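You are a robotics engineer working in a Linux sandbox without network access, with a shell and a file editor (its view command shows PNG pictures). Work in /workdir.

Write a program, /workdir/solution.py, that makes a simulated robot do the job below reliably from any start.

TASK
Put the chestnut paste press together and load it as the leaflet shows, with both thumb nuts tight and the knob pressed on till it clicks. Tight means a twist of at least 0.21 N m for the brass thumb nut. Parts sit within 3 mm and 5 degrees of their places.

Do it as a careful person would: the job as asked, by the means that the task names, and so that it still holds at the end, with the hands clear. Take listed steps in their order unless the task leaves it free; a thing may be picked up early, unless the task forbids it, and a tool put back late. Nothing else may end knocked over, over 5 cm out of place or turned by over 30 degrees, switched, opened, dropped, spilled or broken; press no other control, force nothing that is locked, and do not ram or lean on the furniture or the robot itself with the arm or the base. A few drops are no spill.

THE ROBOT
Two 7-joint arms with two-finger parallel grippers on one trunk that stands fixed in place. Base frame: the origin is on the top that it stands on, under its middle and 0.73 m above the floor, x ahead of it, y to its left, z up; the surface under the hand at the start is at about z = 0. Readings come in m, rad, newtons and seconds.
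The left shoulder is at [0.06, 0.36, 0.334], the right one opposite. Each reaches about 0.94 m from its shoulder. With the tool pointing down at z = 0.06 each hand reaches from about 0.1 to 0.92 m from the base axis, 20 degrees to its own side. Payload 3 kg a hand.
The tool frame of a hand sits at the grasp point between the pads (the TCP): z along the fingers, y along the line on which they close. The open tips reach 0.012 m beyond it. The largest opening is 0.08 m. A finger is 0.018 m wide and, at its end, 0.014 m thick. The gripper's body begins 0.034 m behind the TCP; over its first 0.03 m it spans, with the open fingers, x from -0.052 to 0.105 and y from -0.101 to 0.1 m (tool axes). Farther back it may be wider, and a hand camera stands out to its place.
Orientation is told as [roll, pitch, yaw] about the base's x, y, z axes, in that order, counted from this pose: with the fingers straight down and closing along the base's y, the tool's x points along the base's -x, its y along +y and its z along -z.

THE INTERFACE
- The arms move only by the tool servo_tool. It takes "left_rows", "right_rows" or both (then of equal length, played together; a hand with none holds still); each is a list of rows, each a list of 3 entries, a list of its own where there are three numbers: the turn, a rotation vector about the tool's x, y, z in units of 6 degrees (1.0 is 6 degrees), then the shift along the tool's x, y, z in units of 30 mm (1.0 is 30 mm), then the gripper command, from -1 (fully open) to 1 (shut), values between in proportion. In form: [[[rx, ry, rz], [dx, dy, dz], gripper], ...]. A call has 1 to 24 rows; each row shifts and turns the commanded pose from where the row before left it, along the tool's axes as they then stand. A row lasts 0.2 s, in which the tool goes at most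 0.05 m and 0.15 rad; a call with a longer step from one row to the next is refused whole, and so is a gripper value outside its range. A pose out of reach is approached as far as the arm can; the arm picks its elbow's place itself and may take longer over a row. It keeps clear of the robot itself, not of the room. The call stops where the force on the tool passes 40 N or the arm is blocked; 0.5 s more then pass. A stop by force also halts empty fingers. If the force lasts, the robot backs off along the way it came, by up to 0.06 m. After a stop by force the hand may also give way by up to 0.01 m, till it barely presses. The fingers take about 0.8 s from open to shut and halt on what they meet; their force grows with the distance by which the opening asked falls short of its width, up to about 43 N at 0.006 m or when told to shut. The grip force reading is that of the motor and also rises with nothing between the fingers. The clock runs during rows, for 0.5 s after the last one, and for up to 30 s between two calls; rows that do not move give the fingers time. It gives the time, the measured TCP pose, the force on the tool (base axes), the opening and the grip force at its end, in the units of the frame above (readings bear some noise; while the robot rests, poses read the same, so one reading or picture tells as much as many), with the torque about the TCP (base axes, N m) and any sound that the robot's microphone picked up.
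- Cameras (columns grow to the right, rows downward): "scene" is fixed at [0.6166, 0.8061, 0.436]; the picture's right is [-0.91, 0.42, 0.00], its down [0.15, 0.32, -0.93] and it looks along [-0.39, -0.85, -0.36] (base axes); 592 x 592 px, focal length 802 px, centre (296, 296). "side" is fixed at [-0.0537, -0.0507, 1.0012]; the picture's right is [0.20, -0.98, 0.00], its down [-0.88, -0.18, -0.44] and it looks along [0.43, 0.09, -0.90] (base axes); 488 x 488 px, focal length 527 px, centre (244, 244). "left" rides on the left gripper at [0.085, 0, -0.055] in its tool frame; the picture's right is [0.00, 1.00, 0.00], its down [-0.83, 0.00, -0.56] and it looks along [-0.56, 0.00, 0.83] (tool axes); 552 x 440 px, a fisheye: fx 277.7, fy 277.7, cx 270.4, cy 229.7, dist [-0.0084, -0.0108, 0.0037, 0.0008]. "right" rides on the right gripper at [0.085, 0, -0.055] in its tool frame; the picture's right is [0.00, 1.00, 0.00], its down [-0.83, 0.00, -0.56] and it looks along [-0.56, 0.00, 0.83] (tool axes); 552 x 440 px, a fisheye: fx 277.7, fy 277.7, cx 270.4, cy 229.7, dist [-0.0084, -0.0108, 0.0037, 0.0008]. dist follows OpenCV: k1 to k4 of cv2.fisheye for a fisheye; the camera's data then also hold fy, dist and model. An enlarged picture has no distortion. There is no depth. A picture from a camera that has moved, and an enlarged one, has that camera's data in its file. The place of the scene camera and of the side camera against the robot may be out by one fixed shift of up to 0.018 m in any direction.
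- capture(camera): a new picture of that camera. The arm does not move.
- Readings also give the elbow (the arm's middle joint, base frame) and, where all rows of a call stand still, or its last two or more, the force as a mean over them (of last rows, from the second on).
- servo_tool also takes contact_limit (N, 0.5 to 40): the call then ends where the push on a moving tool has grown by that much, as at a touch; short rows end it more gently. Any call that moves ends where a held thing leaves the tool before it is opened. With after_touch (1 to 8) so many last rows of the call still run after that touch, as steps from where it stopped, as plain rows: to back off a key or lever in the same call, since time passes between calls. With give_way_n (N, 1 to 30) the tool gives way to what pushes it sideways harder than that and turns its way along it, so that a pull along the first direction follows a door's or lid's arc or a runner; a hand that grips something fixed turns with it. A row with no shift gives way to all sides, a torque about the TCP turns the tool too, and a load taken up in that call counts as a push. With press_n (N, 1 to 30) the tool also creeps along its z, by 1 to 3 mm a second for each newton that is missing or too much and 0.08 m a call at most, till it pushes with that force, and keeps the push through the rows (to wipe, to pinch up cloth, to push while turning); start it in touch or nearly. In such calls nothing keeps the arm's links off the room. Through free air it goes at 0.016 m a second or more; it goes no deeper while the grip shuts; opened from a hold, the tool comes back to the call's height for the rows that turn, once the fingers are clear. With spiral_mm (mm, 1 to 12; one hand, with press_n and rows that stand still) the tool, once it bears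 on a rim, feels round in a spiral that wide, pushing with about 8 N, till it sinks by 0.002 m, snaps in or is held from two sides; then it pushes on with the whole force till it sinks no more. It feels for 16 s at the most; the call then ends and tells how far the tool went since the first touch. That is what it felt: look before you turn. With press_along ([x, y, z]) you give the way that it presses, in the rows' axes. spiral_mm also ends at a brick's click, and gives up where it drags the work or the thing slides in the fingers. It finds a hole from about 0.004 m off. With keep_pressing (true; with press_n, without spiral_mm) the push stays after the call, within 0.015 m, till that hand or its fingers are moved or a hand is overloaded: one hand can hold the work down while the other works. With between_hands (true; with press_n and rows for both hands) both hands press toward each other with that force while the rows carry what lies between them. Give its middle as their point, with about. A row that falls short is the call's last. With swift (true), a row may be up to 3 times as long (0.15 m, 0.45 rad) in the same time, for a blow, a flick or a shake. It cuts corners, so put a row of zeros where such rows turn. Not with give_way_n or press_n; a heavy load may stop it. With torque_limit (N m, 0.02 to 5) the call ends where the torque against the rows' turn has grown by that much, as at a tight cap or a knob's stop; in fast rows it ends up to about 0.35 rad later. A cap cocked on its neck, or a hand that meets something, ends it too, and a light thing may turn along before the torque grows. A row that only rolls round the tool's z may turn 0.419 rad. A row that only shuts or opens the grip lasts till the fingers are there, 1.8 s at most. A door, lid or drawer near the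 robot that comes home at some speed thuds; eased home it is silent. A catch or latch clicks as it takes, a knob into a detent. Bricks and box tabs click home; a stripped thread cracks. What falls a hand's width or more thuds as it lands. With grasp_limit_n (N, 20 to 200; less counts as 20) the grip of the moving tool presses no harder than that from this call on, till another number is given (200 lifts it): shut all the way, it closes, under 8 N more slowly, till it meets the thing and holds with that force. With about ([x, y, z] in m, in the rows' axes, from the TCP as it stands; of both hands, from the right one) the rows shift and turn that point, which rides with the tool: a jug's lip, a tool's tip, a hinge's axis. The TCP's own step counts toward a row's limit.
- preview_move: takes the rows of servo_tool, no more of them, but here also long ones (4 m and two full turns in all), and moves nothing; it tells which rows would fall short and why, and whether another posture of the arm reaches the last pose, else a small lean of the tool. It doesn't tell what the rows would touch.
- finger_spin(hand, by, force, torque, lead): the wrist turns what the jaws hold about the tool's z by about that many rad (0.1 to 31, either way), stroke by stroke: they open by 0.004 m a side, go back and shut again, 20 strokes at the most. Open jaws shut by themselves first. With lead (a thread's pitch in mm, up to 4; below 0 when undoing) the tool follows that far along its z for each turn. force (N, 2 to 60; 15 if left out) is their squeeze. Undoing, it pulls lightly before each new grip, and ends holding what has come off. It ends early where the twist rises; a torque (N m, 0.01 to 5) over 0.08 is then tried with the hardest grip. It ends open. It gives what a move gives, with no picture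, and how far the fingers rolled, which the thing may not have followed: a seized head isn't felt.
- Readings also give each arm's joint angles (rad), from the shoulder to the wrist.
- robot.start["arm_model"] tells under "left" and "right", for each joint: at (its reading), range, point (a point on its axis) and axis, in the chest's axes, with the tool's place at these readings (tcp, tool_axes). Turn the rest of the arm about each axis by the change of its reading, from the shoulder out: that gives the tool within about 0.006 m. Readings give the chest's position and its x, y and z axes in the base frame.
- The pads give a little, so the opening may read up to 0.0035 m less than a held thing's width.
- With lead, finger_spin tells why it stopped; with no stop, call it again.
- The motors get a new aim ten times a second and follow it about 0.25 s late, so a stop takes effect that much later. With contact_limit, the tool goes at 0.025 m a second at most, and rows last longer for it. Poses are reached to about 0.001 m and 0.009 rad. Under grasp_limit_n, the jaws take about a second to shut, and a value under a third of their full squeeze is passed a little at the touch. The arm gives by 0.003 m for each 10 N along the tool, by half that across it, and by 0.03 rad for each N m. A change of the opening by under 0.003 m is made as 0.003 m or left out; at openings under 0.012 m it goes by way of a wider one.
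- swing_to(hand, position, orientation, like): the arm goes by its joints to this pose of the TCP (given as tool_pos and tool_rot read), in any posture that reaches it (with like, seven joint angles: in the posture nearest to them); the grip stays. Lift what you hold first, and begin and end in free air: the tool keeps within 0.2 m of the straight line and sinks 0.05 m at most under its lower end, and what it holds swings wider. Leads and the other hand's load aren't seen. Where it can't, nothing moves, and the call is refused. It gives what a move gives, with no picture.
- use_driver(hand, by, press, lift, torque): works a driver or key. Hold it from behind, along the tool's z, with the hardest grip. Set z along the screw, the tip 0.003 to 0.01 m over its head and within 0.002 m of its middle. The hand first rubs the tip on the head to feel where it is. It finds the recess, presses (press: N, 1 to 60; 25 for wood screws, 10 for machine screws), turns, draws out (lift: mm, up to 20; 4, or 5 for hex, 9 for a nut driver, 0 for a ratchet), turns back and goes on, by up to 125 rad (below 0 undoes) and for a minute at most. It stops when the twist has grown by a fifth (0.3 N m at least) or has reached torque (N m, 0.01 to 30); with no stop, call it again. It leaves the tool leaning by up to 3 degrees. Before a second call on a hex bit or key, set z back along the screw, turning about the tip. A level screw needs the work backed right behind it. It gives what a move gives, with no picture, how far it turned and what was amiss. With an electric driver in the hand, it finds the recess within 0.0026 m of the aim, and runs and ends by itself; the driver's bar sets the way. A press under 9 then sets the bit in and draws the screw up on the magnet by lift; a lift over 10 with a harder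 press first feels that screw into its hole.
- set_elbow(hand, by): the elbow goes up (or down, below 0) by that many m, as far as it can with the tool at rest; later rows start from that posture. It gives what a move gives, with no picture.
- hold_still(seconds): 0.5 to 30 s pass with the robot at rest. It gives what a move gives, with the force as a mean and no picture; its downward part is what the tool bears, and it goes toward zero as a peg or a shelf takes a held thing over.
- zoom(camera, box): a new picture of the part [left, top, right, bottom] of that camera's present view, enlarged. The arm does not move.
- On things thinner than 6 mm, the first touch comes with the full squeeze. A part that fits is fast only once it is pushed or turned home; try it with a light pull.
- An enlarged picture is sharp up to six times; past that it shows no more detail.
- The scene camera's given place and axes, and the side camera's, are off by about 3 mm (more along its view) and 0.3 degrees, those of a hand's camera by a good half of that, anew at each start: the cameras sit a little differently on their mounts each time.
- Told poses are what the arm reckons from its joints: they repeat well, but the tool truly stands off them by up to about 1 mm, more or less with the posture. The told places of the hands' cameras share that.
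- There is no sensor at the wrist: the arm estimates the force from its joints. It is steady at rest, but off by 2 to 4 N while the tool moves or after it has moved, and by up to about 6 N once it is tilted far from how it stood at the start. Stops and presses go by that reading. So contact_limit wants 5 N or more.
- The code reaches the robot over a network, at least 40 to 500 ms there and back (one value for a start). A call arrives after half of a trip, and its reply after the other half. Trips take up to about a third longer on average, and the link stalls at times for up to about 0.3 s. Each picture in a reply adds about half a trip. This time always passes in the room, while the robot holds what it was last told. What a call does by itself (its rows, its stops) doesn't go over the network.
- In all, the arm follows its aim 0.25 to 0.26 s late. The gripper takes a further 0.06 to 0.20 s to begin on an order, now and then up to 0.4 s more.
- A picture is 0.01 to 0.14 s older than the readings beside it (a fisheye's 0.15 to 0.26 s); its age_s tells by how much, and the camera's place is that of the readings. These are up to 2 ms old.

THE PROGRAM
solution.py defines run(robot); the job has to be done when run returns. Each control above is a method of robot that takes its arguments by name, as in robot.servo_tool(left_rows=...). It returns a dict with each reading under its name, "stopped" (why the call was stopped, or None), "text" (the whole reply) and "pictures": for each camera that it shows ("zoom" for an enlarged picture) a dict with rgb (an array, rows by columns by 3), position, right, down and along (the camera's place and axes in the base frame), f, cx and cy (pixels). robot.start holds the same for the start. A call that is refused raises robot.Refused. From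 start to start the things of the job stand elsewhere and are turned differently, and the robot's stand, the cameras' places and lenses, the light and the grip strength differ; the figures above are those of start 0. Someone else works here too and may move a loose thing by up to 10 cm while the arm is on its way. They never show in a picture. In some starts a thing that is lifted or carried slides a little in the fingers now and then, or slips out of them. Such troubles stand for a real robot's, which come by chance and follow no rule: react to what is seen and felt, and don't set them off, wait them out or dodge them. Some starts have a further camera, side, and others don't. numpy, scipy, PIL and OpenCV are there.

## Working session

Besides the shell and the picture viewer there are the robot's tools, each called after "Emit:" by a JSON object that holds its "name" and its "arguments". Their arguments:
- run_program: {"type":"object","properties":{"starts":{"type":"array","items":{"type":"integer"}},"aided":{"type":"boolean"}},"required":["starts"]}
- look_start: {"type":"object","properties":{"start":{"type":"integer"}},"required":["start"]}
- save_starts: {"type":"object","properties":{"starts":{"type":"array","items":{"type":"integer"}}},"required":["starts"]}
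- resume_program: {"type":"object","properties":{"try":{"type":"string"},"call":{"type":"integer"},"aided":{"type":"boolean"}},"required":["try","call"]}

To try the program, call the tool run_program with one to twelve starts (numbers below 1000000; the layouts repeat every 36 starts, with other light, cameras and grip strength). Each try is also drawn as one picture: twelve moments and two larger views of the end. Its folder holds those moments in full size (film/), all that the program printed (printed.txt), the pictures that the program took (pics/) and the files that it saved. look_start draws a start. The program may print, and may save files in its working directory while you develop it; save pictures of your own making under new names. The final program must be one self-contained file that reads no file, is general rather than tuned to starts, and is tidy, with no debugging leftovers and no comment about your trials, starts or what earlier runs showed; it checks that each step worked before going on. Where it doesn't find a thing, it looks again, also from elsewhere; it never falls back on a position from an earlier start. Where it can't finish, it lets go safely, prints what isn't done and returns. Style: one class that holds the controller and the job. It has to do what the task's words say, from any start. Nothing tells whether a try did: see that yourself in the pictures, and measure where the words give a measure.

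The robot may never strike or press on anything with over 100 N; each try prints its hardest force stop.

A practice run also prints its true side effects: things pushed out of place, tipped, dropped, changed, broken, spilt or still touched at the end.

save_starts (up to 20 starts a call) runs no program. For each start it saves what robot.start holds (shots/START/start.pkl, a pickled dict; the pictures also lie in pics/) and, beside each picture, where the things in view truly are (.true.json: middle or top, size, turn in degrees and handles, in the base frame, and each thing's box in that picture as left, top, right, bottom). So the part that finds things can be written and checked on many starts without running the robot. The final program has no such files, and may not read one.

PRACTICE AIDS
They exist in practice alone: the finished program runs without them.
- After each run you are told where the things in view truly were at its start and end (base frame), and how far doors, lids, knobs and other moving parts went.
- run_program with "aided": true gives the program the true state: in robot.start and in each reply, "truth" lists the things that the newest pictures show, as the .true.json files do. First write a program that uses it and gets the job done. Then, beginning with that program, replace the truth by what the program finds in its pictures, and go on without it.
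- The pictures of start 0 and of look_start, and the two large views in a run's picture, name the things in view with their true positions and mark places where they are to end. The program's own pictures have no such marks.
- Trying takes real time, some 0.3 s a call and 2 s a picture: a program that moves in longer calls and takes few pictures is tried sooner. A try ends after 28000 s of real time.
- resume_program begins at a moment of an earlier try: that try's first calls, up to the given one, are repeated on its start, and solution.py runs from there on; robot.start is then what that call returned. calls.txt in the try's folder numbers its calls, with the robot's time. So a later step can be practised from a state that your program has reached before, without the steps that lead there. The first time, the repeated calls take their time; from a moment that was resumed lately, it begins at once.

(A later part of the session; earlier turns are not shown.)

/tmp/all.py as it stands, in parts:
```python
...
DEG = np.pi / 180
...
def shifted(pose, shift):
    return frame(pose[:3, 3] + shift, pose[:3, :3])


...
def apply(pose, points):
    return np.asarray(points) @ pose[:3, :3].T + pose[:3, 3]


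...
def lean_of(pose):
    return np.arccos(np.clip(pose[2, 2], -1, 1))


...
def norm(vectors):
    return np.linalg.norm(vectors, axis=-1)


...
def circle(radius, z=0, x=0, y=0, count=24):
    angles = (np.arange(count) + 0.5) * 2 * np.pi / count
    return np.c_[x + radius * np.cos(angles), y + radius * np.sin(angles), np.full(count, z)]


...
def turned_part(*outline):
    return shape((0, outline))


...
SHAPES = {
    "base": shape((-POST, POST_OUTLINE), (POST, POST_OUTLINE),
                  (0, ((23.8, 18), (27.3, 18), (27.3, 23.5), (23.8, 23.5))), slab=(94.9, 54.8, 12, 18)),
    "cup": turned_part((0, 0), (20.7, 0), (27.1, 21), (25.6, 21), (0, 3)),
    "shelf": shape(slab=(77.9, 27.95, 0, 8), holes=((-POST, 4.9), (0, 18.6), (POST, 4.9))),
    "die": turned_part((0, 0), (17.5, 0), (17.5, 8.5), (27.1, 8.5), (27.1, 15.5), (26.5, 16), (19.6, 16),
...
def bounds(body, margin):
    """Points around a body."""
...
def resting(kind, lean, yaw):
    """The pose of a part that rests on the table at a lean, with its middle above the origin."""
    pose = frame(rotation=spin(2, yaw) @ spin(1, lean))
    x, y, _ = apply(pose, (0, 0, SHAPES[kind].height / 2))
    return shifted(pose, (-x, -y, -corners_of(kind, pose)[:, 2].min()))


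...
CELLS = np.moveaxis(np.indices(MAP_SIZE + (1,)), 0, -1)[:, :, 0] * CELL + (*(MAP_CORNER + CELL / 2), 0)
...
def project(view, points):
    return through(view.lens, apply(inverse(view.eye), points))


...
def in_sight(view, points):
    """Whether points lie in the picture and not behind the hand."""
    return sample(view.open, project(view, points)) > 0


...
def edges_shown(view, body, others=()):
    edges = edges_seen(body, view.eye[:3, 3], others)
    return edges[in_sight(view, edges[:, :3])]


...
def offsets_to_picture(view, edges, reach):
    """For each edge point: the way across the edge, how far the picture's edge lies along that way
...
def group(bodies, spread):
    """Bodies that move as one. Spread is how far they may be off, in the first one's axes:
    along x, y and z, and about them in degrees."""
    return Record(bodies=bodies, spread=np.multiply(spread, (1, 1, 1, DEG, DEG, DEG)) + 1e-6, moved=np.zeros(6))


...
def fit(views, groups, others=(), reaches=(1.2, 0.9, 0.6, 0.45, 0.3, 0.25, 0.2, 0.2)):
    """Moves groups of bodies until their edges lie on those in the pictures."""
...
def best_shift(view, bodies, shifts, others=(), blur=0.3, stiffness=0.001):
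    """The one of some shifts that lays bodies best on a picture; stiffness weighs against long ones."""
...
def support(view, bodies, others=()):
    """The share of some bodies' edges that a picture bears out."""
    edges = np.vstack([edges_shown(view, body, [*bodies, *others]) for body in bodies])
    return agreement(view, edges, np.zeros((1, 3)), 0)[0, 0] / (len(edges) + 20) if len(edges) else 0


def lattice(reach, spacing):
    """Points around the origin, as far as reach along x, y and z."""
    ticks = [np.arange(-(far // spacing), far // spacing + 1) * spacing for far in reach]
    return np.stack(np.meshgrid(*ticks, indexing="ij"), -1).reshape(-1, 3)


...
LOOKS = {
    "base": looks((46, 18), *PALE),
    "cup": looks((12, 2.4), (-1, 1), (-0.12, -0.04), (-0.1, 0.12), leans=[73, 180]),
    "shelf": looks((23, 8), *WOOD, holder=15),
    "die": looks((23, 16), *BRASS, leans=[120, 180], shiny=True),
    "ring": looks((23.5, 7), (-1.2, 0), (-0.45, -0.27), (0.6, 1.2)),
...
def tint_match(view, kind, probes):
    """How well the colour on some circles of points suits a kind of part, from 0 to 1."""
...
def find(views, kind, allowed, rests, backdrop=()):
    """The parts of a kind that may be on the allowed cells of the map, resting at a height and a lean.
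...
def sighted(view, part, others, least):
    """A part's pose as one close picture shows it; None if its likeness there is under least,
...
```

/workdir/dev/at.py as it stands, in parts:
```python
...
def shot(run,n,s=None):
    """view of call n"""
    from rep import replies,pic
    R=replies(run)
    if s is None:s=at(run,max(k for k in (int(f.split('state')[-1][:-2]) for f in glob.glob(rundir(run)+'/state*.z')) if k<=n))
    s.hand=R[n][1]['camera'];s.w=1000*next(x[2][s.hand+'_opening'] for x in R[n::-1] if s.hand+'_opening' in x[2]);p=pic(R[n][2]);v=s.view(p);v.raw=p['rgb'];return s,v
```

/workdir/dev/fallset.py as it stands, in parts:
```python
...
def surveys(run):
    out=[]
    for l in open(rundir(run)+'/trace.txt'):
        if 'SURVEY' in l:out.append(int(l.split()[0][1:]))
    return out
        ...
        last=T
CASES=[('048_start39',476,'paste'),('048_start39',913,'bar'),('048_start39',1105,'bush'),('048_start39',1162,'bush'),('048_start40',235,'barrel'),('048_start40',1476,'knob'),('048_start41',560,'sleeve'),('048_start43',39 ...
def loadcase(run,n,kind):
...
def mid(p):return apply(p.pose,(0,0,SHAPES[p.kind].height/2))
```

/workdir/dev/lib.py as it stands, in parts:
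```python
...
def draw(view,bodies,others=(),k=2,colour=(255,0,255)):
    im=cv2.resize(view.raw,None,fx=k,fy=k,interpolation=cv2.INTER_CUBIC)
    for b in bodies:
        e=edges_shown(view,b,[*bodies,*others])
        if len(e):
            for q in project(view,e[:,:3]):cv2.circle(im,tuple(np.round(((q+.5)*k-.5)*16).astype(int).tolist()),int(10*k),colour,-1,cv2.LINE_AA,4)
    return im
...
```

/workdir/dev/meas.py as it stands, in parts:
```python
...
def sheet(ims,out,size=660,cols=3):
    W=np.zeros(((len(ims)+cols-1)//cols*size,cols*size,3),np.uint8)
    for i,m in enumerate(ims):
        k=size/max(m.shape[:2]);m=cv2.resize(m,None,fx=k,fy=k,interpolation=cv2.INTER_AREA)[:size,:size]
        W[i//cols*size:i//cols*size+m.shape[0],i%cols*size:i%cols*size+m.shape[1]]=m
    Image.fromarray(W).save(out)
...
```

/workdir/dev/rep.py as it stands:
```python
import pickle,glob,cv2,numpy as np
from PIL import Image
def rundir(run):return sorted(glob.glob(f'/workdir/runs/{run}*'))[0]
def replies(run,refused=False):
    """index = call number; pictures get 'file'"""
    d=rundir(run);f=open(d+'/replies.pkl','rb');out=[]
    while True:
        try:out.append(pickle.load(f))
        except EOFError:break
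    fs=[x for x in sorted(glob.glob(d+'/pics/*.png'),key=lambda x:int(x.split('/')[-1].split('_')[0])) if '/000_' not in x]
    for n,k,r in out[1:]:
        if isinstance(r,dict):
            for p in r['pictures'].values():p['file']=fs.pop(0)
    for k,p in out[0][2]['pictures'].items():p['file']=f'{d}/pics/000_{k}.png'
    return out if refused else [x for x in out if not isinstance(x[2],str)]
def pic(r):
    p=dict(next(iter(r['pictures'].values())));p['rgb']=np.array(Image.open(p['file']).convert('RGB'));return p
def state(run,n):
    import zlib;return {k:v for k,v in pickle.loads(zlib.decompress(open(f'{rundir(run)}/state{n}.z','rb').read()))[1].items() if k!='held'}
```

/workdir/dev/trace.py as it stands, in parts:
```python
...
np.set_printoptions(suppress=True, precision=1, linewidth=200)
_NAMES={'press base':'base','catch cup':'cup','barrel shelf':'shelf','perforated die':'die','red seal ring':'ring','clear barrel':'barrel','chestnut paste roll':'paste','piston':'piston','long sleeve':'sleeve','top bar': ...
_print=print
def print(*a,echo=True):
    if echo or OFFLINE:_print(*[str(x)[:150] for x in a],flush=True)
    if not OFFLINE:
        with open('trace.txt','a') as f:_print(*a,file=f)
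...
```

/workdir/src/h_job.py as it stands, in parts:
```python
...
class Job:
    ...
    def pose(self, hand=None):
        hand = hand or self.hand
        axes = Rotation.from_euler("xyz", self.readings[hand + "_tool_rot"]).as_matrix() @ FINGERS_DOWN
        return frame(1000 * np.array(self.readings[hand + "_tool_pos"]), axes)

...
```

View /workdir/pics/a.png

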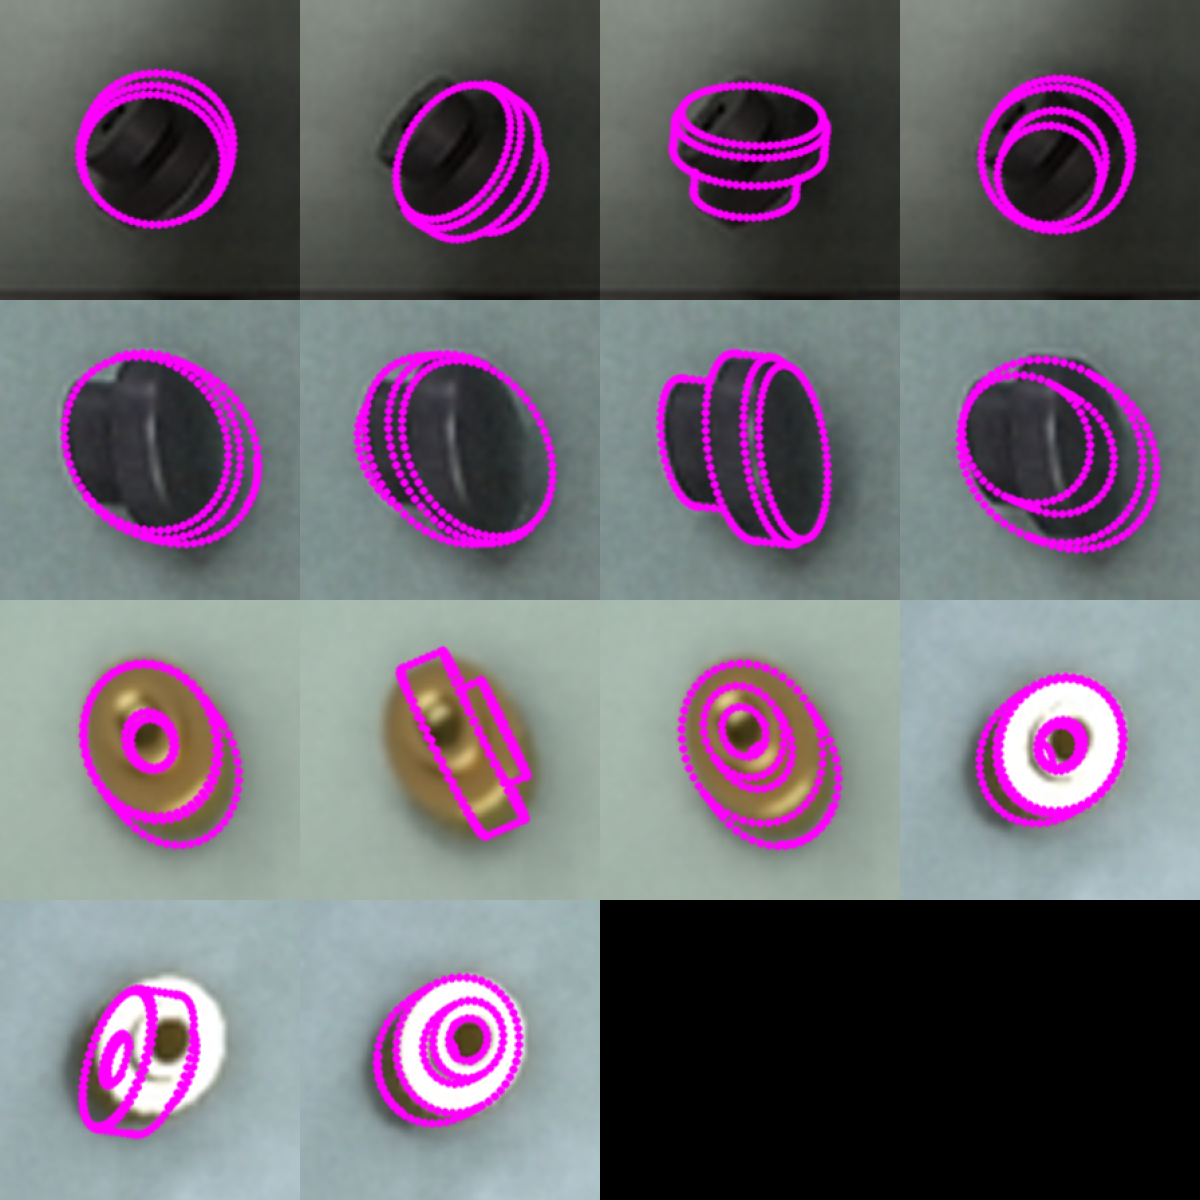

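```bash
cd /workdir && cat > dev/sil.py <<'EOF'
from fallset import *
def crisp(views,b,reach=.4):
    tot=cnt=0
    for v in views:
        e=edges_shown(v,b)
        if len(e):
            _,off,tr=offsets_to_picture(v,e,reach);tot+=tr.sum();cnt+=len(e)
    return tot/(cnt+5)
def silh(views,b):
    num=den=0
    for v in views:
        if not in_sight(v,bounds(b,3)).all():continue
        tint_match(v,b.kind,np.zeros((1,3)));M=v.matches[b.kind]
        cover=np.zeros_like(v.open)
        for _,_,r,lo,hi in SHAPES[b.kind].tubes:
            cv2.fillConvexPoly(cover,cv2.convexHull(np.round(16*project(v,apply(b.pose,np.vstack([circle(r,lo),circle(r,hi)])))).astype(np.int32)),1,shift=4)
        near=np.zeros_like(cover);cv2.fillConvexPoly(near,cv2.convexHull(project(v,mid(b)+lattice((1,1,1),1)*(SHAPES[b.kind].radius+3)).astype(np.int32)),1)
        num+=(M*cover).sum();den+=np.maximum(M*near,cover).sum()
    return num/(den+1)
EOF
dev/py <<'EOF'
from sil import *
ims=[]
for i in(5,8,14,15,16,9,25,26,2,3,13):
    run,n,kind=CASES[i];s,c,drop,C,tilt=loadcase(run,n,kind)
    allowed=norm((CELLS-C)[...,:2])<14
    print(i,kind,tilt,end=': ')
    for lean in [0,*LOOKS[kind].leans]:
        F=find(c,kind,allowed,[(0,lean)],s.backdrop)
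        if not F:continue
        p=max(F,key=lambda p:p.likeness)
        print(f"L{lean_of(p.pose)/DEG:.0f} {p.likeness:.2f} c{crisp(c,p):.2f} s{silh(c,p):.2f}",end=' | ')
    print()
    if i in(5,8,15,25):
      for v in [v for v in c if in_sight(v,C[None])[0]][:3]:
        tint_match(v,kind,np.zeros((1,3)));u=tuple(project(v,C))
        ims+=[cv2.resize(cv2.getRectSubPix(x,(60,60),u),(240,240)) for x in(v.raw,np.dstack([(255*v.matches[kind]).astype(np.uint8)]*3))]
sheet(ims,200,6)
EOF
```

```text
5 knob 97: L0 0.49 c0.32 s0.52 | L58 0.41 c0.37 s0.53 | L91 0.20 c0.36 s0.56 | L173 0.40 c0.41 s0.54 | 
8 knob 60: L0 0.53 c0.35 s0.54 | L57 0.42 c0.39 s0.52 | L99 0.14 c0.30 s0.64 | L178 0.42 c0.36 s0.54 | 
14 knob 180: L0 0.65 c0.60 s0.69 | L55 0.41 c0.28 s0.56 | L85 0.22 c0.30 s0.55 | L178 0.72 c0.64 s0.70 | 
15 knob 97: L0 0.59 c0.38 s0.48 | L66 0.38 c0.41 s0.53 | L97 0.43 c0.57 s0.60 | L174 0.37 c0.30 s0.48 | 
16 knob 97: L0 0.69 c0.42 s0.51 | L49 0.58 c0.42 s0.51 | L96 0.47 c0.55 s0.61 | L165 0.40 c0.39 s0.51 | 
9 nut 180: L0 0.73 c0.56 s0.78 | L85 0.25 c0.37 s0.61 | L175 0.66 c0.49 s0.77 | 
25 nut 180: L0 0.71 c0.67 s0.79 | L84 0.18 c0.41 s0.48 | L176 0.64 c0.58 s0.80 | 
26 nut 180: L0 0.72 c0.63 s0.80 | L89 0.13 c0.34 s0.30 | L176 0.63 c0.60 s0.81 | 
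2 bush 180: L0 0.67 c0.52 s0.65 | L67 0.41 c0.43 s0.52 | L92 0.23 c0.38 s0.49 | L179 0.74 c0.65 s0.73 | 
3 bush 90: L0 0.29 c0.31 s0.55 | L74 0.33 c0.40 s0.43 | L93 0.52 c0.55 s0.59 | L172 0.34 c0.40 s0.47 | 
13 bush 63: L0 0.38 c0.43 s0.75 | L63 0.72 c0.69 s0.77 | L98 0.30 c0.43 s0.66 | L167 0.33 c0.38 s0.67 | 
```

View /workdir/pics/a.png

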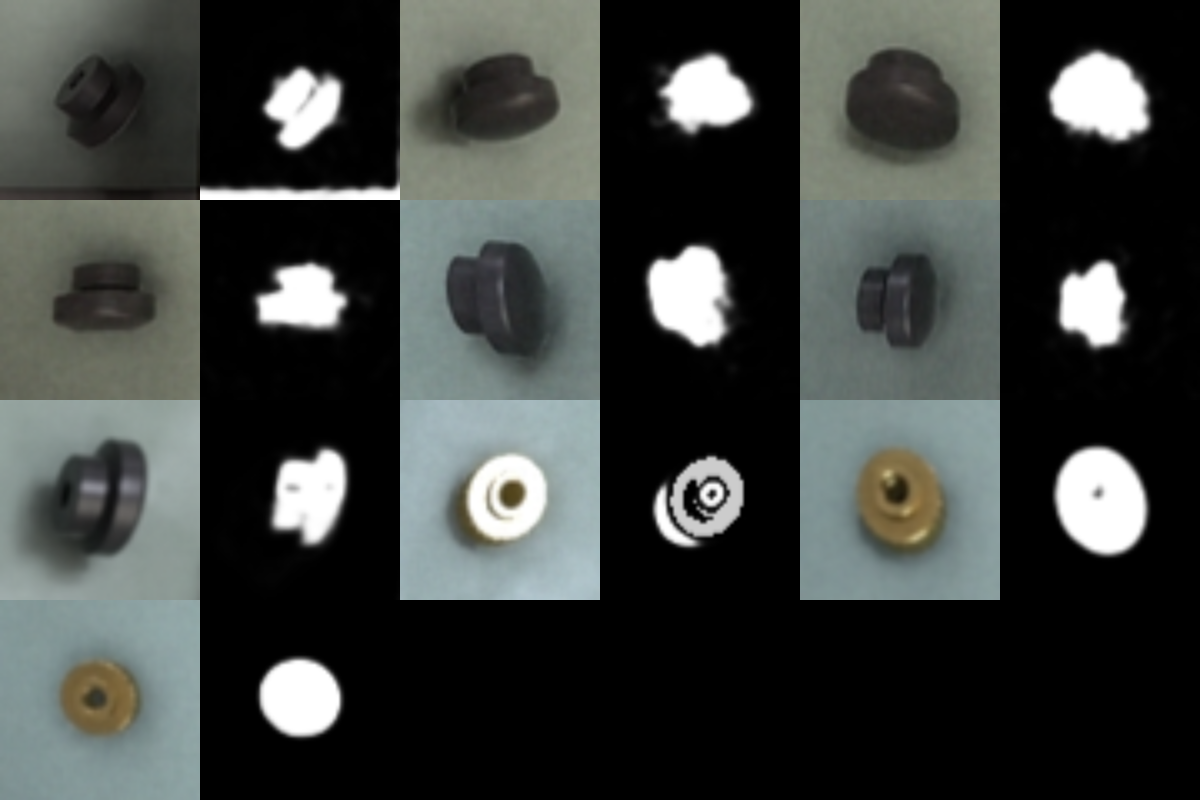

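```bash
cd /workdir && dev/py <<'EOF'
from sil import *
ims=[];tags=[]
for d in sorted(glob.glob('/workdir/runs/049*')+glob.glob('/workdir/runs/054*')+glob.glob('/workdir/runs/048*')):
    run=d.split('/')[-1];R=replies(run);out=[]
    for l in open(d+'/trace.txt'):
        if ' PART nut' in l:
            n=int(l.split()[0][1:]);s,v=shot(run,n)
            T=[t for t in R[n][2]['truth'] if 'thumb nut' in t['name']]
            if not T:continue
            t=min(T,key=lambda t:norm(project(v,np.array(t['centre'])*1000)-v.lens.size/2));C=np.array(t['centre'])*(1000,1000,0);res=[]
            for lean in(0,np.pi):
                b=Record(kind='nut',pose=shifted(resting('nut',lean,0),C))
                b.pose=shifted(b.pose,best_shift(v,[b],lattice((8,8,0),.5)));fit([v],[group([b],(3,3,2,.3,.3,0))])
                res.append((support(v,[b]),crisp([v],b,.25),crisp([v],b,.15)))
            r=np.divide(res[1],res[0])
            out.append(f"{'**' if t['tilt']>90 else ''}{v.eye[2,3]:.0f}:{r[0]:.2f}/{r[1]:.2f}")
            if t['tilt']>90 and len(ims)<8:ims.append(v.raw)
    print(run,' '.join(out))
sheet(ims,250,4)
EOF
```

```text
048_start39 334:0.64/0.61 103:0.39/0.44 335:0.65/0.46 103:0.37/0.43 335:0.57/0.49 103:0.39/0.42 334:0.63/0.51 103:0.40/0.41
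048_start40 339:0.57/0.54 107:0.33/0.38 338:0.61/0.54 105:0.54/0.55 289:0.55/0.60 56:0.24/0.36 288:0.54/0.62 57:0.23/0.38 339:0.59/0.57 107:0.44/0.46
048_start41 
048_start43 338:0.52/0.56 106:nan/nan 335:0.58/0.53 103:0.35/0.42 339:0.57/0.51 106:0.54/0.52 335:0.57/0.50 103:0.34/0.44 335:0.58/0.52 103:0.30/0.42
049_start15 336:0.58/0.55 103:0.51/0.49 **338:1.04/1.17 **107:1.11/1.07 339:0.61/0.54 107:0.39/0.43
049_start16 338:0.59/0.51 107:0.37/0.42 337:0.58/0.55 106:0.39/0.44
049_start38 339:0.54/0.49 108:0.37/0.44 339:0.52/0.49 108:0.42/0.47 338:0.65/0.53 107:0.36/0.45
049_start42 338:0.59/0.46 106:0.36/0.42 338:0.55/0.53 107:0.41/0.43 338:0.57/0.55 105:0.38/0.41
054_start49 354:0.58/0.47 122:0.48/0.51 338:0.59/0.54 106:0.31/0.39 338:0.61/0.56 106:0.40/0.42
054_start52 
054_start55 337:0.56/0.66 103:0.43/0.43 **337:1.08/1.32 **104:0.95/1.16 **336:1.06/1.16 **103:1.01/1.21 317:0.58/0.54 85:0.50/0.49 337:0.63/0.54 104:0.42/0.40
054_start72 336:0.59/0.53 104:0.49/0.47 337:0.59/0.46 105:0.30/0.37/tmp/snipHLDI.py:16: RuntimeWarning: invalid value encountered in divide
  r=np.divide(res[1],res[0])
```

View /workdir/pics/a.png

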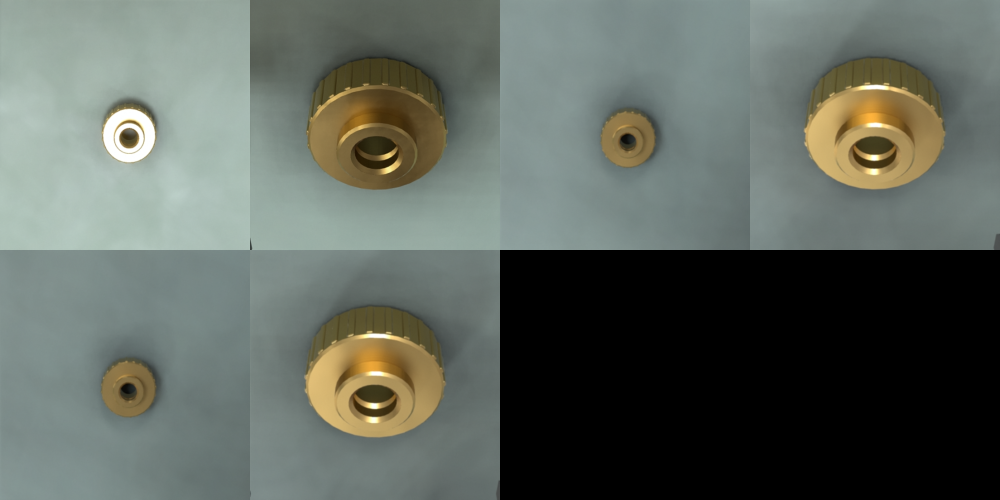

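```bash
cd /workdir && dev/e <<'EOF'
sub('C','''    "nut": turned_part((4.3, 0), (7.9, 0), (7.9, 4.4), (13.95, 4.4), (13.95, 13.5), (13.45, 14), (5.15, 14),
                       (4.3, 13.2)),''','''    "nut": turned_part((5.15, 0), (7.45, 0), (7.9, 0.45), (7.9, 4.4), (13.45, 4.4), (13.95, 4.9), (13.95, 13.5),
                       (13.45, 14), (5.15, 14), (4.3, 13.2), (4.3, 0.8)),''')
EOF
dev/py <<'EOF'
from sil import *
for run in('049_start15','054_start55','054_start72'):
    d=rundir(run);R=replies(run);out=[]
    for l in open(d+'/trace.txt'):
        if ' PART nut' in l:
            n=int(l.split()[0][1:]);s,v=shot(run,n)
            T=[t for t in R[n][2]['truth'] if 'thumb nut' in t['name']]
            if not T:continue
            t=min(T,key=lambda t:norm(project(v,np.array(t['centre'])*1000)-v.lens.size/2));C=np.array(t['centre'])*(1000,1000,0);res=[]
            for lean in(0,np.pi):
                b=Record(kind='nut',pose=shifted(resting('nut',lean,0),C))
                b.pose=shifted(b.pose,best_shift(v,[b],lattice((8,8,0),.5)));fit([v],[group([b],(3,3,2,.3,.3,0))])
                res.append((support(v,[b]),crisp([v],b,.25),crisp([v],b,.15)))
            r=np.divide(res[1],res[0])
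            out.append(f"{'**' if t['tilt']>90 else ''}{v.eye[2,3]:.0f}:{res[0][0]:.2f} {r[0]:.2f}/{r[1]:.2f}")
    print(run,' '.join(out))
for i in(9,25,26,2,6,13,20):
    run,n,kind=CASES[i];s,c,drop,C,tilt=loadcase(run,n,kind);kind='nut'
    for q in [p for p in state(run,n)['loose'] if p.kind=='nut']:
      allowed=norm((CELLS-q.pose[:3,3])[...,:2])<14
      print(i,'**' if norm(mid(q)-C)<10 else '',end=': ')
      for lean in [0,np.pi]:
        F=find(c,kind,allowed,[(0,lean)],s.backdrop)
        p=max(F,key=lambda p:p.likeness)
        print(f"L{lean_of(p.pose)/DEG:.0f} {p.likeness:.2f} c{crisp(c,p):.2f} z{mid(p)[2]:.1f}",end=' | ')
      print()
EOF
```

```text
049_start15 336:0.67 0.59/0.49 103:0.63 0.29/0.37 **338:0.67 1.20/1.60 **107:0.57 1.05/1.10 339:0.77 0.63/0.47 107:0.69 0.47/0.49
054_start55 337:0.73 0.59/0.46 103:0.69 0.27/0.33 **337:0.64 1.11/1.22 **104:0.57 1.10/1.13 **336:0.64 1.06/1.16 **103:0.57 1.16/1.20 317:0.72 0.57/0.43 85:0.69 0.31/0.40 337:0.69 0.59/0.46 104:0.70 0.29/0.32
054_start72 336:0.65 0.56/0.43 104:0.63 0.33/0.39 337:0.76 0.64/0.47 105:0.63 0.36/0.39
9 : L0 0.80 c0.57 z6.0 | L176 0.61 c0.40 z10.5 | 
9 **: L0 0.73 c0.56 z3.5 | L177 0.66 c0.50 z7.3 | 
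25 : L0 0.80 c0.69 z7.4 | L178 0.53 c0.49 z12.1 | 
25 **: L0 0.70 c0.64 z4.0 | L177 0.63 c0.58 z7.5 | 
26 : L0 0.80 c0.68 z7.1 | L178 0.55 c0.50 z11.5 | 
26 **: L0 0.71 c0.62 z3.4 | L177 0.65 c0.58 z7.5 | 
2 : L0 0.83 c0.59 z5.6 | L177 0.65 c0.42 z10.1 | 
2 : L0 0.80 c0.54 z5.2 | L177 0.61 c0.38 z9.9 | 
6 : L0 0.82 c0.73 z6.8 | L178 0.55 c0.49 z11.4 | 
6 : L0 0.76 c0.65 z5.6 | L177 0.55 c0.46 z9.8 | 
13 : L0 0.82 c0.61 z6.8 | L177 0.61 c0.43 z11.2 | 
13 : L0 0.79 c0.62 z6.4 | L179 0.57 c0.43 z10.9 | 
20 : L0 0.78 c0.58 z5.0 | L177 0.58 c0.41 z9.5 | 
20 : L0 0.77 c0.58 z4.7 | L178 0.56 c0.41 z9.1 | 
```

```bash
cd /workdir && awk '{n=substr($1,2)+0} (n>=936 && n<=1240) || $1!~/^#/' runs/052_start50/trace.txt | grep -v "survey\|swing_straight" | cut -c1-185 | sed -n 8,62p; dev/py <<'EOF'
from sil import *
run='052_start50';ims=[]
for l in open(rundir(run)+'/trace.txt'):
    if ' PART sleeve' in l and 936<int(l.split()[0][1:]):
        n=int(l.split()[0][1:]);s,v=shot(run,n);p=min((p for p in s.loose if p.kind=='sleeve'),key=lambda p:norm(mid(p)-(261,320,8)))
        q=sighted(v,p,[],0.01);ims.append(draw(v,[Record(kind='sleeve',pose=q)],k=1))
sheet(ims[:8],320,4)
EOF
```

```text
sleeve: it has slipped out of the fingers
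#936 2201s SURVEY cpu 157 base [241.5 -90.2] 93 bar(225,181):0.61 bush(313,-354):0.91 nut(364,-396):0.79 nut(52,-223):0.76 knob(447,-237):0.75 sleeve(302,319,L89):0.37
#936 2201s rss 643 ===== sleeve
#936 2201s PLAN sleeve cost 2.7 right tilt 13 pick 0.8 put 1.2 RELAY[330. 120.] cpu 1
#938 2237s   . r grip [429.3 -30.7 367.1]  w=30.4 F [-0.3 -0.1  0.4]   
#940 2243s   . r hover [288.9 317.6 362.6]  w=30.4 F [ 2.9 -0.8  0.1]   
#941 2243s   . hover ok r [289.2 318.   15.6] 0.8 [ 1.1  0.6  0.1  1.1  0.2  1.5 -2. ] [ 1.1  1.   0.1  1.3  0.2  0.9 -2.1]
#942 2243s PART sleeve moved [0. 0. 0.] like 0.15 ERR sleeve [-0.3  3.3  1.3] lean 90.5/90
sleeve: the sleeve is not where it was
#943 2246s   . r grip<free_hand [288.9 317.6 362.5]  w=38.4 F [ 2.9 -0.8  0. ]   
#1002 2376s SURVEY cpu 140 base [241.5 -90. ] 93 bar(225,181):0.60 bush(313,-354):0.90 nut(364,-396):0.79 nut(52,-223):0.76 knob(447,-236):0.76 sleeve(302,320,L88):0.39
#1002 2376s rss 643 ===== sleeve
#1002 2376s PLAN sleeve cost 9.5 right tilt 15 pick 6.8 put 2.1 RELAY[390.  60.] cpu 1
#1004 2413s   . r grip [429.1 -31.1 367.3]  w=30.1 F [ 1.3 -0.8 -1.3]   
#1006 2419s   . r hover [266.1 317.  362.1]  w=30.1 F [1.4 0.2 1.2]   
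#1007 2419s   . hover ok r [266.  317.9  15.8] 6.8 [ 1.2  0.6  0.   1.1  0.2  1.5 -2. ] [ 1.2  1.   0.1  1.4  0.2  0.9 -2.1]
#1008 2419s PART sleeve moved [0. 0. 0.] like 0.17 ERR sleeve [-1.   2.4  1.9] lean 91.5/90
sleeve: the sleeve is not where it was
#1009 2422s   . r grip<free_hand [266.1 317.  362.1]  w=38.1 F [1.5 0.3 1.4]   
#1068 2554s SURVEY cpu 123 base [241.3 -90. ] 93 bar(224,181):0.61 bush(313,-354):0.91 nut(363,-396):0.78 nut(52,-222):0.75 knob(447,-236):0.76 sleeve(302,319,L89):0.37
#1068 2554s rss 651 ===== sleeve
#1068 2554s PLAN sleeve cost 7.2 left tilt 37 pick 1.4 put 3.9 RELAY[360. 210.] cpu 1
#1071 2593s   . l grip [ 91.8 808.9 747.1]  w=29.8 F [-1.8  2.   0.6]   
#1074 2600s   . l hover [290.8 319.1 361.9]  w=29.8 F [-2.8  2.2  2. ]   
#1075 2600s   . hover ok l [290.8 319.   16.8] 1.4 [ 0.1 -0.6 -0.   2.5  0.1  1.8  0.1] [0.1 0.3 0.  2.8 0.1 0.7 0. ]
#1076 2600s PART sleeve moved [0.  2.4 0.3] like 0.46 ERR sleeve [1.2 0.  1.1] lean 90.9/90
#1077 2605s   . l go_down<take [290.8 320.2  79.8]  w=29.8 F [-2.1  1.9  4.4]   
#1078 2607s   . l go_down<take [291.  321.2  57. ]  w=29.8 F [-2.3  2.   4.2]   
#1079 2609s   . l take [290.9 321.2  36.6]  w=29.8 F [-2.   2.4  1.7]   
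#1080 2611s   . l take [291.1 321.5  26.4]  w=29.8 F [-2.1  2.9  2.5]  STOP  the force on the tool changed by as much as was asked; the  
sleeve: the hand met something on its way down
#1081 2613s   . l grip<free_hand [291.  321.5  26.3]  w=37.7 F [-1.8  3.2  2.6]   
#1082 2616s   . l rise<free_hand [289.8 321.3 280.6]  w=37.7 F [-1.9  3.   1.3]   
#1139 2737s SURVEY cpu 140 base [241.5 -90. ] 93 bar(225,181):0.61 bush(313,-354):0.91 nut(364,-396):0.78 nut(52,-223):0.75 knob(447,-237):0.76 sleeve(302,320,L89):0.38
#1139 2737s rss 667 ===== sleeve
#1139 2737s PLAN sleeve cost 9.6 right tilt 27 pick 3.9 put 1.3 RELAY[ 420. -300.] cpu 1
#1144 2783s   . r grip [  91.6 -808.8  746.9]  w=29.9 F [ 0.1 -0.1  0.1]   
#1148 2794s   . r hover [289.8 318.9 362.7]  w=29.9 F [0.4 0.5 0.3]   
#1149 2794s   . hover ok r [289.9 319.1  15.8] 3.9 [1.1 0.8 0.1 0.8 0.3 1.7 1.1] [1.1 1.1 0.2 1.1 0.3 1.1 0.9]
#1150 2794s PART sleeve moved [ 0.7 -0.8  0.8] like 0.37 ERR sleeve [ 0.9 -3.2  2.1] lean 91.9/90
#1151 2798s   . r go_down<take [289.7 319.   81.2]  w=29.9 F [-0.9 -1.4  1.3]   
#1152 2800s   . r go_down<take [290.5 317.7  56.7]  w=29.9 F [1.  0.4 0. ]   
#1153 2802s   . r take [291.3 318.2  38.3]  w=29.9 F [-0.4 -1.1  1.3]   
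#1154 2805s   . r take [290.4 318.2  16.2]  w=29.9 F [ 0.3  0.8 -0.5]   
#1155 2806s   . r grip<take [290.5 318.1  16.3]  w=16.0 F [ 0.3  0.9 -0.3]   
#1156 2810s   . r rise [291.7 319.5 282.6] u=278.4 w=16.0 F [-0.2  0.4 -0.6]   
#1159 2819s   . r hover<bring [ 422.8 -305.6  362. ] u=292.0 w=16.0 F [ 1.2  0.2 -0.6]   
#1160 2819s   . hover ok r [ 423.3 -305.7   72.9] 1.3 [-0.2 -0.1 -0.1  2.3  0.7  1.9 -2.5] [-0.4  0.5  0.1  2.3  0.7  1.3 -2.8]
#1161 2822s   . r go_down<set_down [ 425.5 -305.1  176.9] u=106.9 w=16.0 F [ 2.3 -0.2 -1.3]  STOP  the arm was blocked; the commanded pose is now the measured 
sleeve: stopped in row 8 (right hand): the arm was blocked; the commanded pose is now the measured one
#1162 2825s   . r rise<free_hand [ 425.4 -305.1  338.8] u=268.8 w=16.0 F [2.1 1.1 0.2]   
#1165 2835s   . r hover<bring [290.3 319.3 362.1] u=356.6 w=16.0 F [ 0.3 -0.1  0.7]   
#1166 2835s   . hover ok r [289.9 319.1  15.8] 3.9 [1.1 0.8 0.1 0.8 0.3 1.7 1.1] [1.1 1.1 0.2 1.1 0.3 1.1 0.9]
#1167 2839s   . r go_down<set_down [288.2 318.3  80.3] u=75.0 w=16.0 F [1.3 0.1 0.4]   
#1168 2841s   . r go_down<set_down [289.8 318.4  55.6] u=50.4 w=16.0 F [-0.7  1.4  0. ]   
```

View /workdir/pics/a.png

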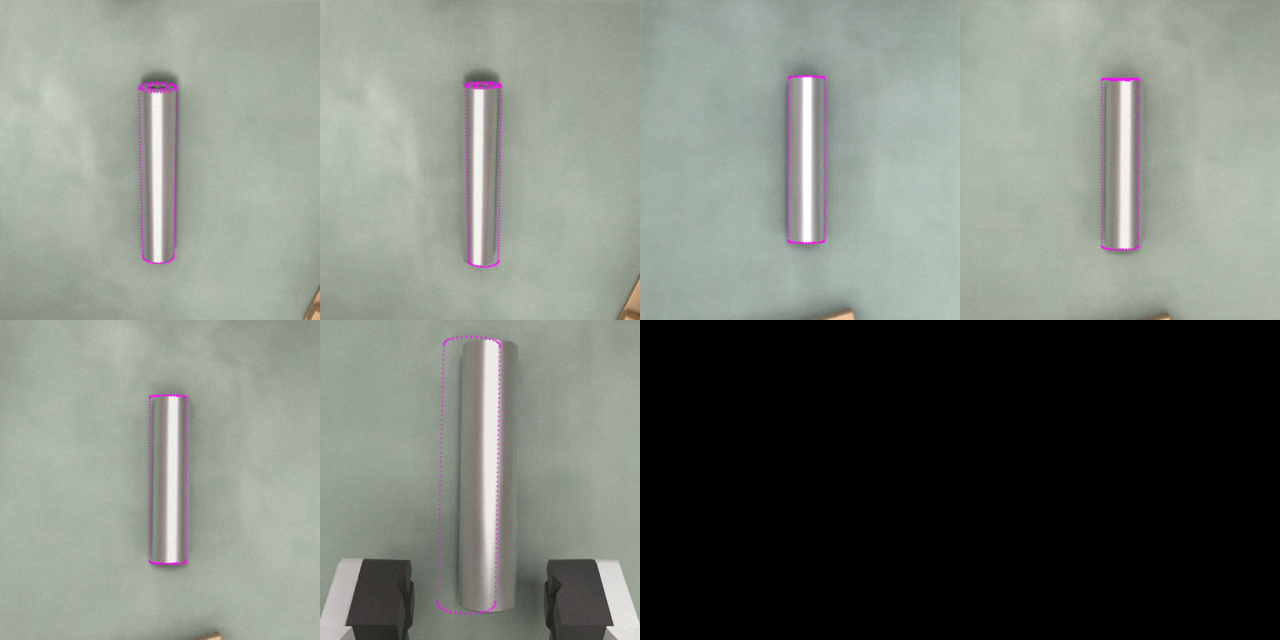

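```bash
cd /workdir && cat runs/04[6-9]*/printed.txt runs/05*/printed.txt | sed 's/in row [0-9]* ([a-z]* hand)//' | cut -c1-70 | sort | uniq -c | sort -rn | head -50; for d in runs/04[6-9]* runs/05*; do [ -f $d/trace.txt ] && grep -B3 "fell short\|^[a-z]*: stopped" $d/trace.txt | grep -v "^--" | cut -c1-150 | sed "s/^/${d:6:2}${d:14} /"; done | grep -v "PART\|hover \[" | head -70
```

```text
     29 cup: it has slipped out of the fingers
     18 knob: no hand can bring it to its place
     15 sleeve: it has slipped out of the fingers
     13 nut: it has slipped out of the fingers
     11 sleeve: no hand can bring it to its place
     11 paste: the paste is not where it was
     11 knob: the knob is not where it was
     11 barrel: it has slipped out of the fingers
     11 bar: it is not to be seen
     10 shelf: the fingers did not close on it
      9 ring: the ring does not sit right in the fingers
      9 ring: it has slipped out of the fingers
      9 piston: it has slipped out of the fingers
      8 shelf: it has slipped out of the fingers
      8 piston: no hand can bring it to its place
      8 die: it has slipped out of the fingers
      7 paste: it has slipped out of the fingers
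      6 sleeve: it is not to be seen
      6 barrel: the barrel is not where it was
      5 knob: it has slipped out of the fingers
      5 cup: the cup is not where it was
      5 bush: it has slipped out of the fingers
      5 bar: it has slipped out of the fingers
      3 sleeve: the sleeve is not where it was
      3 ring: it does not sit right in the fingers
      3 hold z 30.8 w 50.8 f 0.0 [] 
      3 die: the arm fell short of its aim
      3 bush: no hand can bring it to its place
      3 Not done: knob
      3 (49, 0) z 29.4 w 49.4 f 0.1 [] 
      2 ring: the ring is not where it was
      2 ring: stopped : the force on the tool passed its limit at 40 N (the re
      2 piston: the piston is not where it was
      2 piston: the arm fell short of its aim
      2 nut: the nut is not where it was
      2 knob: it does not sit right in the fingers
      2 hold z 29.4 w 49.4 f 0.1 [] 
      2 die: the die is not where it was
      2 bush: the bush is not where it was
      2 Not done: sleeve, bar, bush, nut, nut, knob
      2 Not done: ring, barrel, paste, piston, sleeve, sleeve, bar, bush, nut,
      2 BUG
      2 (50.5, 0) z 30.8 w 50.8 f 0.1 [] 
      1 sleeve: the hand met something on its way down
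      1 sleeve: stopped : the arm was blocked; the commanded pose is now the m
      1 shelf: the shelf is not where it was
      1 ring: stopped : the arm was blocked (arm near the other arm); the comm
      1 piston: it has shifted in the fingers
      1 paste: the fingers did not close on it
      1 paste: 'NoneType' object has no attribute 'grasp'
4617 #108 197s   . l go_down<take [  64.1 -215.6   97.7]  w=51.0 F [-0.8 -0.2  0.1]   
4617 #109 198s   . l go_down<take [  64.  -215.6   96.7]  w=51.0 F [-0.9 -0.7  0.7]   
4617 die: the arm fell short of its aim
4617 #153 291s   . l go_down<take [  64.4 -215.9   67.8]  w=51.0 F [1.6 1.6 0.5]   
4617 #155 293s   . l take [  64.3 -216.    58.8]  w=51.0 F [1.8 0.9 0.9]   
4617 die: the arm fell short of its aim
4715    REFUSED swing_to it found no way there; nothing moved
4715 #152 274s   . r swing_straight<swing [-185.2 -737.5  746.7]  w=47.1 F [-0.2  1.2  0.5]   
4715 #153 276s   . r swing_straight<swing [ -79.5 -783.5  746.1]  w=47.1 F [ 0.5  0.3 -0.2]  STOP  the arm was blocked (arm near the other arm); the comman
4715 ring: stopped in row 6 (left hand): the arm was blocked (arm near the other arm); the commanded pose is now the measured one
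4942 #211 369s   . r take [107.5 102.   23.8]  w=19.2 F [-0.3 -1.8 -0.7]   
4942 #212 371s   . r take [107.6 102.3  16.9]  w=19.2 F [-0.7 -0.5 -0.3]   
4942 #213 372s   . r grip<take [108.3 103.5  18.7]  w=5.6 F [-0.9 -1.9 -2.4]  STOP  the force on the tool passed its limit at 40 N (the reading 
4942 ring: stopped in row 1 (right hand): the force on the tool passed its limit at 40 N (the readings are from after the stop); the commanded pose is now 
5250 #522 1188s   . l take [ 324.3 -272.7   58.1]  w=24.1 F [-1.4 -0.2  1.1]   
5250 #523 1192s   . l take [ 324.5 -272.7   56.4]  w=24.1 F [-1.8 -0.6  0.8]   
5250 piston: the arm fell short of its aim
5250 #592 1376s   . l go_down<take [ 324.5 -271.8   76.6]  w=24.0 F [-0.7 -0.3  1.6]   
5250 #594 1379s   . l take [ 323.9 -273.1   68.5]  w=24.0 F [-1.4 -0.9  0.3]   
5250 piston: the arm fell short of its aim
5250 #1159 2819s   . r hover<bring [ 422.8 -305.6  362. ] u=292.0 w=16.0 F [ 1.2  0.2 -0.6]   
5250 #1160 2819s   . hover ok r [ 423.3 -305.7   72.9] 1.3 [-0.2 -0.1 -0.1  2.3  0.7  1.9 -2.5] [-0.4  0.5  0.1  2.3  0.7  1.3 -2.8]
5250 #1161 2822s   . r go_down<set_down [ 425.5 -305.1  176.9] u=106.9 w=16.0 F [ 2.3 -0.2 -1.3]  STOP  the arm was blocked; the commanded pose is now the 
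5250 sleeve: stopped in row 8 (right hand): the arm was blocked; the commanded pose is now the measured one
5455 #218 418s   . l go_down<take [ 159.2 -252.1   98.6]  w=52.6 F [ 1.4 -0.1  1.2]   
5455 #219 419s   . l go_down<take [ 159.  -252.    97.6]  w=52.6 F [0.5 0.  2. ]   
5455 die: the arm fell short of its aim
```

```bash
cd /workdir && python3 - <<'EOF'
import glob,re
for d in sorted(glob.glob('runs/04[6-9]*')+glob.glob('runs/05*')):
    try:L=open(d+'/trace.txt').read().split('\n')
    except:continue
    out=[];on=False
    for l in L:
        if '=====' in l:on=l.endswith('ring')
        if not on:continue
        if 'PLAN ring' in l and 'tilt' in l:out.append('| '+l.split()[0]+' t'+re.search(r'tilt (\d+)',l).group(1)+('R' if 'RELAY' in l else ''))
        if 'grip<take' in l:out.append('z'+re.search(r'([\d.]+) *\]',l).group(1)+' '+re.search(r'w=[\d.]+',l).group(0))
        if 'LOAD ring' in l:out.append(re.search(r'sup ([-\d.]+)',l).group(1))
        if l[:1]!='#' and l and 'REFUSED' not in l:out.append('!'+l[6:22])
    if any('t0' not in x and x[0]=='|' or x[0]=='!' and 'slip' not in x for x in out):print(d[6:8]+d[14:],' '.join(out)[:260])
EOF
```

```text
4612 | #272 t12 z16.3 w=7.4 0.76 0.77
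4617 | #244 t12 z16.8 w=7.0 0.77 0.50
4715 | #136 t12 !the ring is not  !stopped in row 6 | #186 t0 z14.5 w=7.6 0.74 0.74
4716 | #156 t12 z16.1 w=7.6 0.22 0.10 !the ring does no 0.07 !the ring does no 0.07 !the ring does no 0.07 !the ring does no 0.07 !the ring does no 0.07 !the ring does no 0.09 !the ring does no 0.07 !the ring does no 0.11 !the ring does no 0.08 !he ring does not !n
4717 | #234 t12 z16. w=7.4 0.76 0.72
4719 | #361 t12 z15.9 w=7.7 0.75 0.78
4915 | #136 t12 z17.1 w=6.5 !it has slipped o | #187 t24R z16.8 w=6.5 !it has slipped o | #239 t12 !the ring is not  | #305 t0 z13.3 w=7.6 0.78 0.82
4916 | #201 t12 z16.3 w=7.6 0.71 0.75
4942 | #199 t12 z18.7 w=5.6 !stopped in row 1 | #245 t0 z14.6 w=7.2 !it has slipped o | #297 t12 z17.5 w=6.4 0.65 0.70
5037 | #306 t12 z16.7 w=6.7 !it has slipped o
5045 | #284 t12 z16.1 w=7.6 !it has slipped o | #336 t12 z15.5 w=7.6 0.15 !it does not sit  0.04 | #405 t12 z15.4 w=7.6 0.71 0.74
5249 z17.1 w=36.2 z16.4 w=27.1 | #466 t12 | #471 t12 | #472 t12 | #473 t12 | #474 t12 | #475 t12 | #476 t12 | #477 t12 | #478 t12 | #479 t12 | #480 t12 | #481 t12 | #482 t12 | #483 t12 !ne: ring, barrel
5253 | #353 t12 z16.1 w=7.6 0.76 0.74
5449 z17.2 w=36.2 z16.7 w=27.1 | #403 t12 | #413 t24R z17.4 w=6.3 0.71 | #436 t0 z14.7 w=7.6 0.75 0.78
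5455 | #315 t12 z16.8 w=6.7 0.44 0.28 !it does not sit  0.20 | #378 t0 z14.4 w=7.6 0.76 0.76
5472 | #172 t12 z16.9 w=7.3 0.52 0.29 !it does not sit  0.28 | #242 t0 z15.1 w=7.3 0.74 0.76
```

```bash
cd /workdir && dev/py <<'EOF'
from sil import *
ims=[];tags=[]
for run,n0 in(('047_start16',156),('050_start45',336),('054_start55',315),('054_start72',172),('049_start42',297),('052_start53',353)):
    N=[int(l.split()[0][1:]) for l in open(rundir(run)+'/trace.txt') if ' LOAD ring' in l]
    n=min(k for k in N if k>n0);R=replies(run);ims.append(pic(R[n][2])['rgb']);tags.append(run)
    print(run,[ (x[2].get('left_opening'),x[2].get('right_opening')) for x in R[n-7:n] if 'left_opening' in x[2]])
sheet(ims,400,3,tags=tags)
EOF
```

```text
047_start16 [(0.0799, 0.0191), (0.0799, 0.0191), (0.0799, 0.0076), (0.0799, 0.0073), (0.0799, 0.0053), (0.0799, 0.0053)]Traceback (most recent call last):
  File "/tmp/snipCdKC.py", line 6, in <module>
    n=min(k for k in N if k>n0);R=replies(run);ims.append(pic(R[n][2])['rgb']);tags.append(run)
                                                          ~~~^^^^^^^^^
  File "/workdir/dev/rep.py", line 17, in pic
    p=dict(next(iter(r['pictures'].values())));p['rgb']=np.array(Image.open(p['file']).convert('RGB'));return p
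           ~~~~^^^^^^^^^^^^^^^^^^^^^^^^^^^^^^
StopIteration
```

View /workdir/pics/a.png

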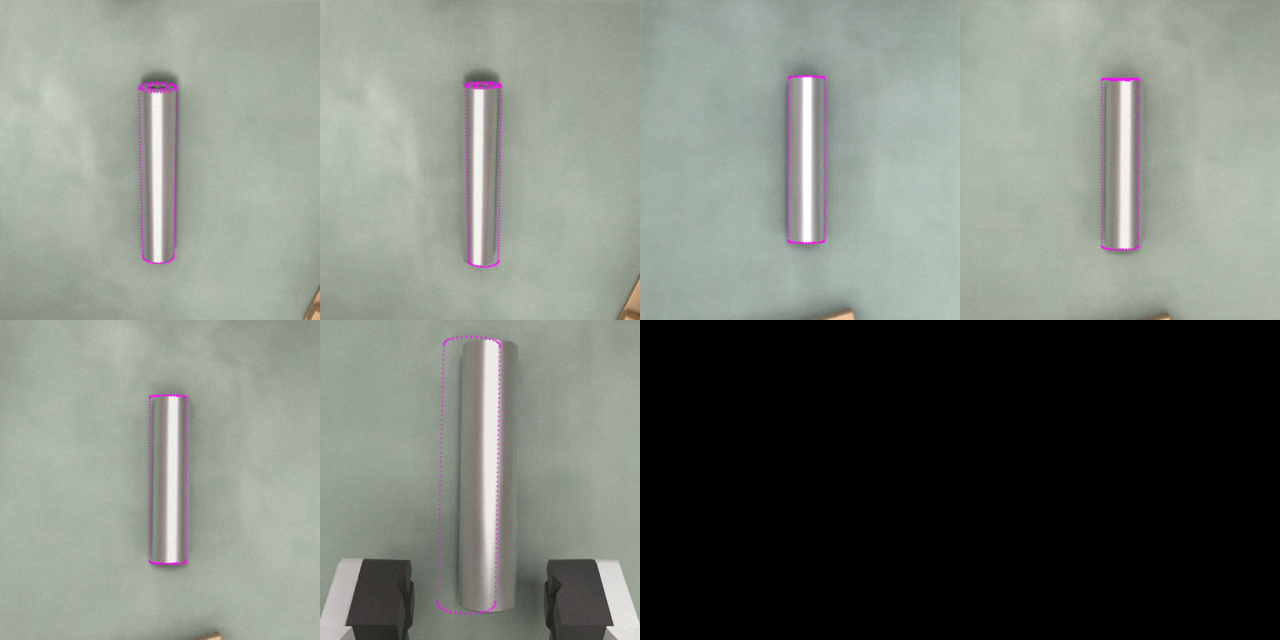

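```bash
cd /workdir && dev/py <<'EOF'
from sil import *
ims=[];tags=[]
for run,n0 in(('047_start16',156),('050_start45',336),('054_start55',315),('054_start72',172),('049_start42',297),('052_start53',353)):
    N=[int(l.split()[0][1:]) for l in open(rundir(run)+'/trace.txt') if ' LOAD ring' in l]
    n=min(k for k in N if k>n0);R=replies(run)
    while not R[n][2]['pictures']:n-=1
    ims.append(pic(R[n][2])['rgb']);tags.append(run);h=R[n][1]['camera']
    print(run,[ x[2].get(h+'_opening') for x in R[n-8:n] if 'left_opening' in x[2]])
sheet(ims,330,3,tags=tags)
EOF
```

```text
047_start16 [0.0191, 0.0191, 0.0076, 0.0073, 0.0053, 0.0053]
050_start45 [0.02, 0.0076, 0.0076, 0.0053, 0.0053, 0.0053, 0.0053]
054_start55 [0.0189, 0.0189, 0.0067, 0.0059, 0.0059, 0.0059]
054_start72 [0.0196, 0.0196, 0.0073, 0.0062, 0.006, 0.006]
049_start42 [0.0188, 0.0188, 0.0064, 0.0064, 0.0064, 0.0064, 0.0064]
052_start53 [0.019, 0.019, 0.0076, 0.0075, 0.0075, 0.0075]
```

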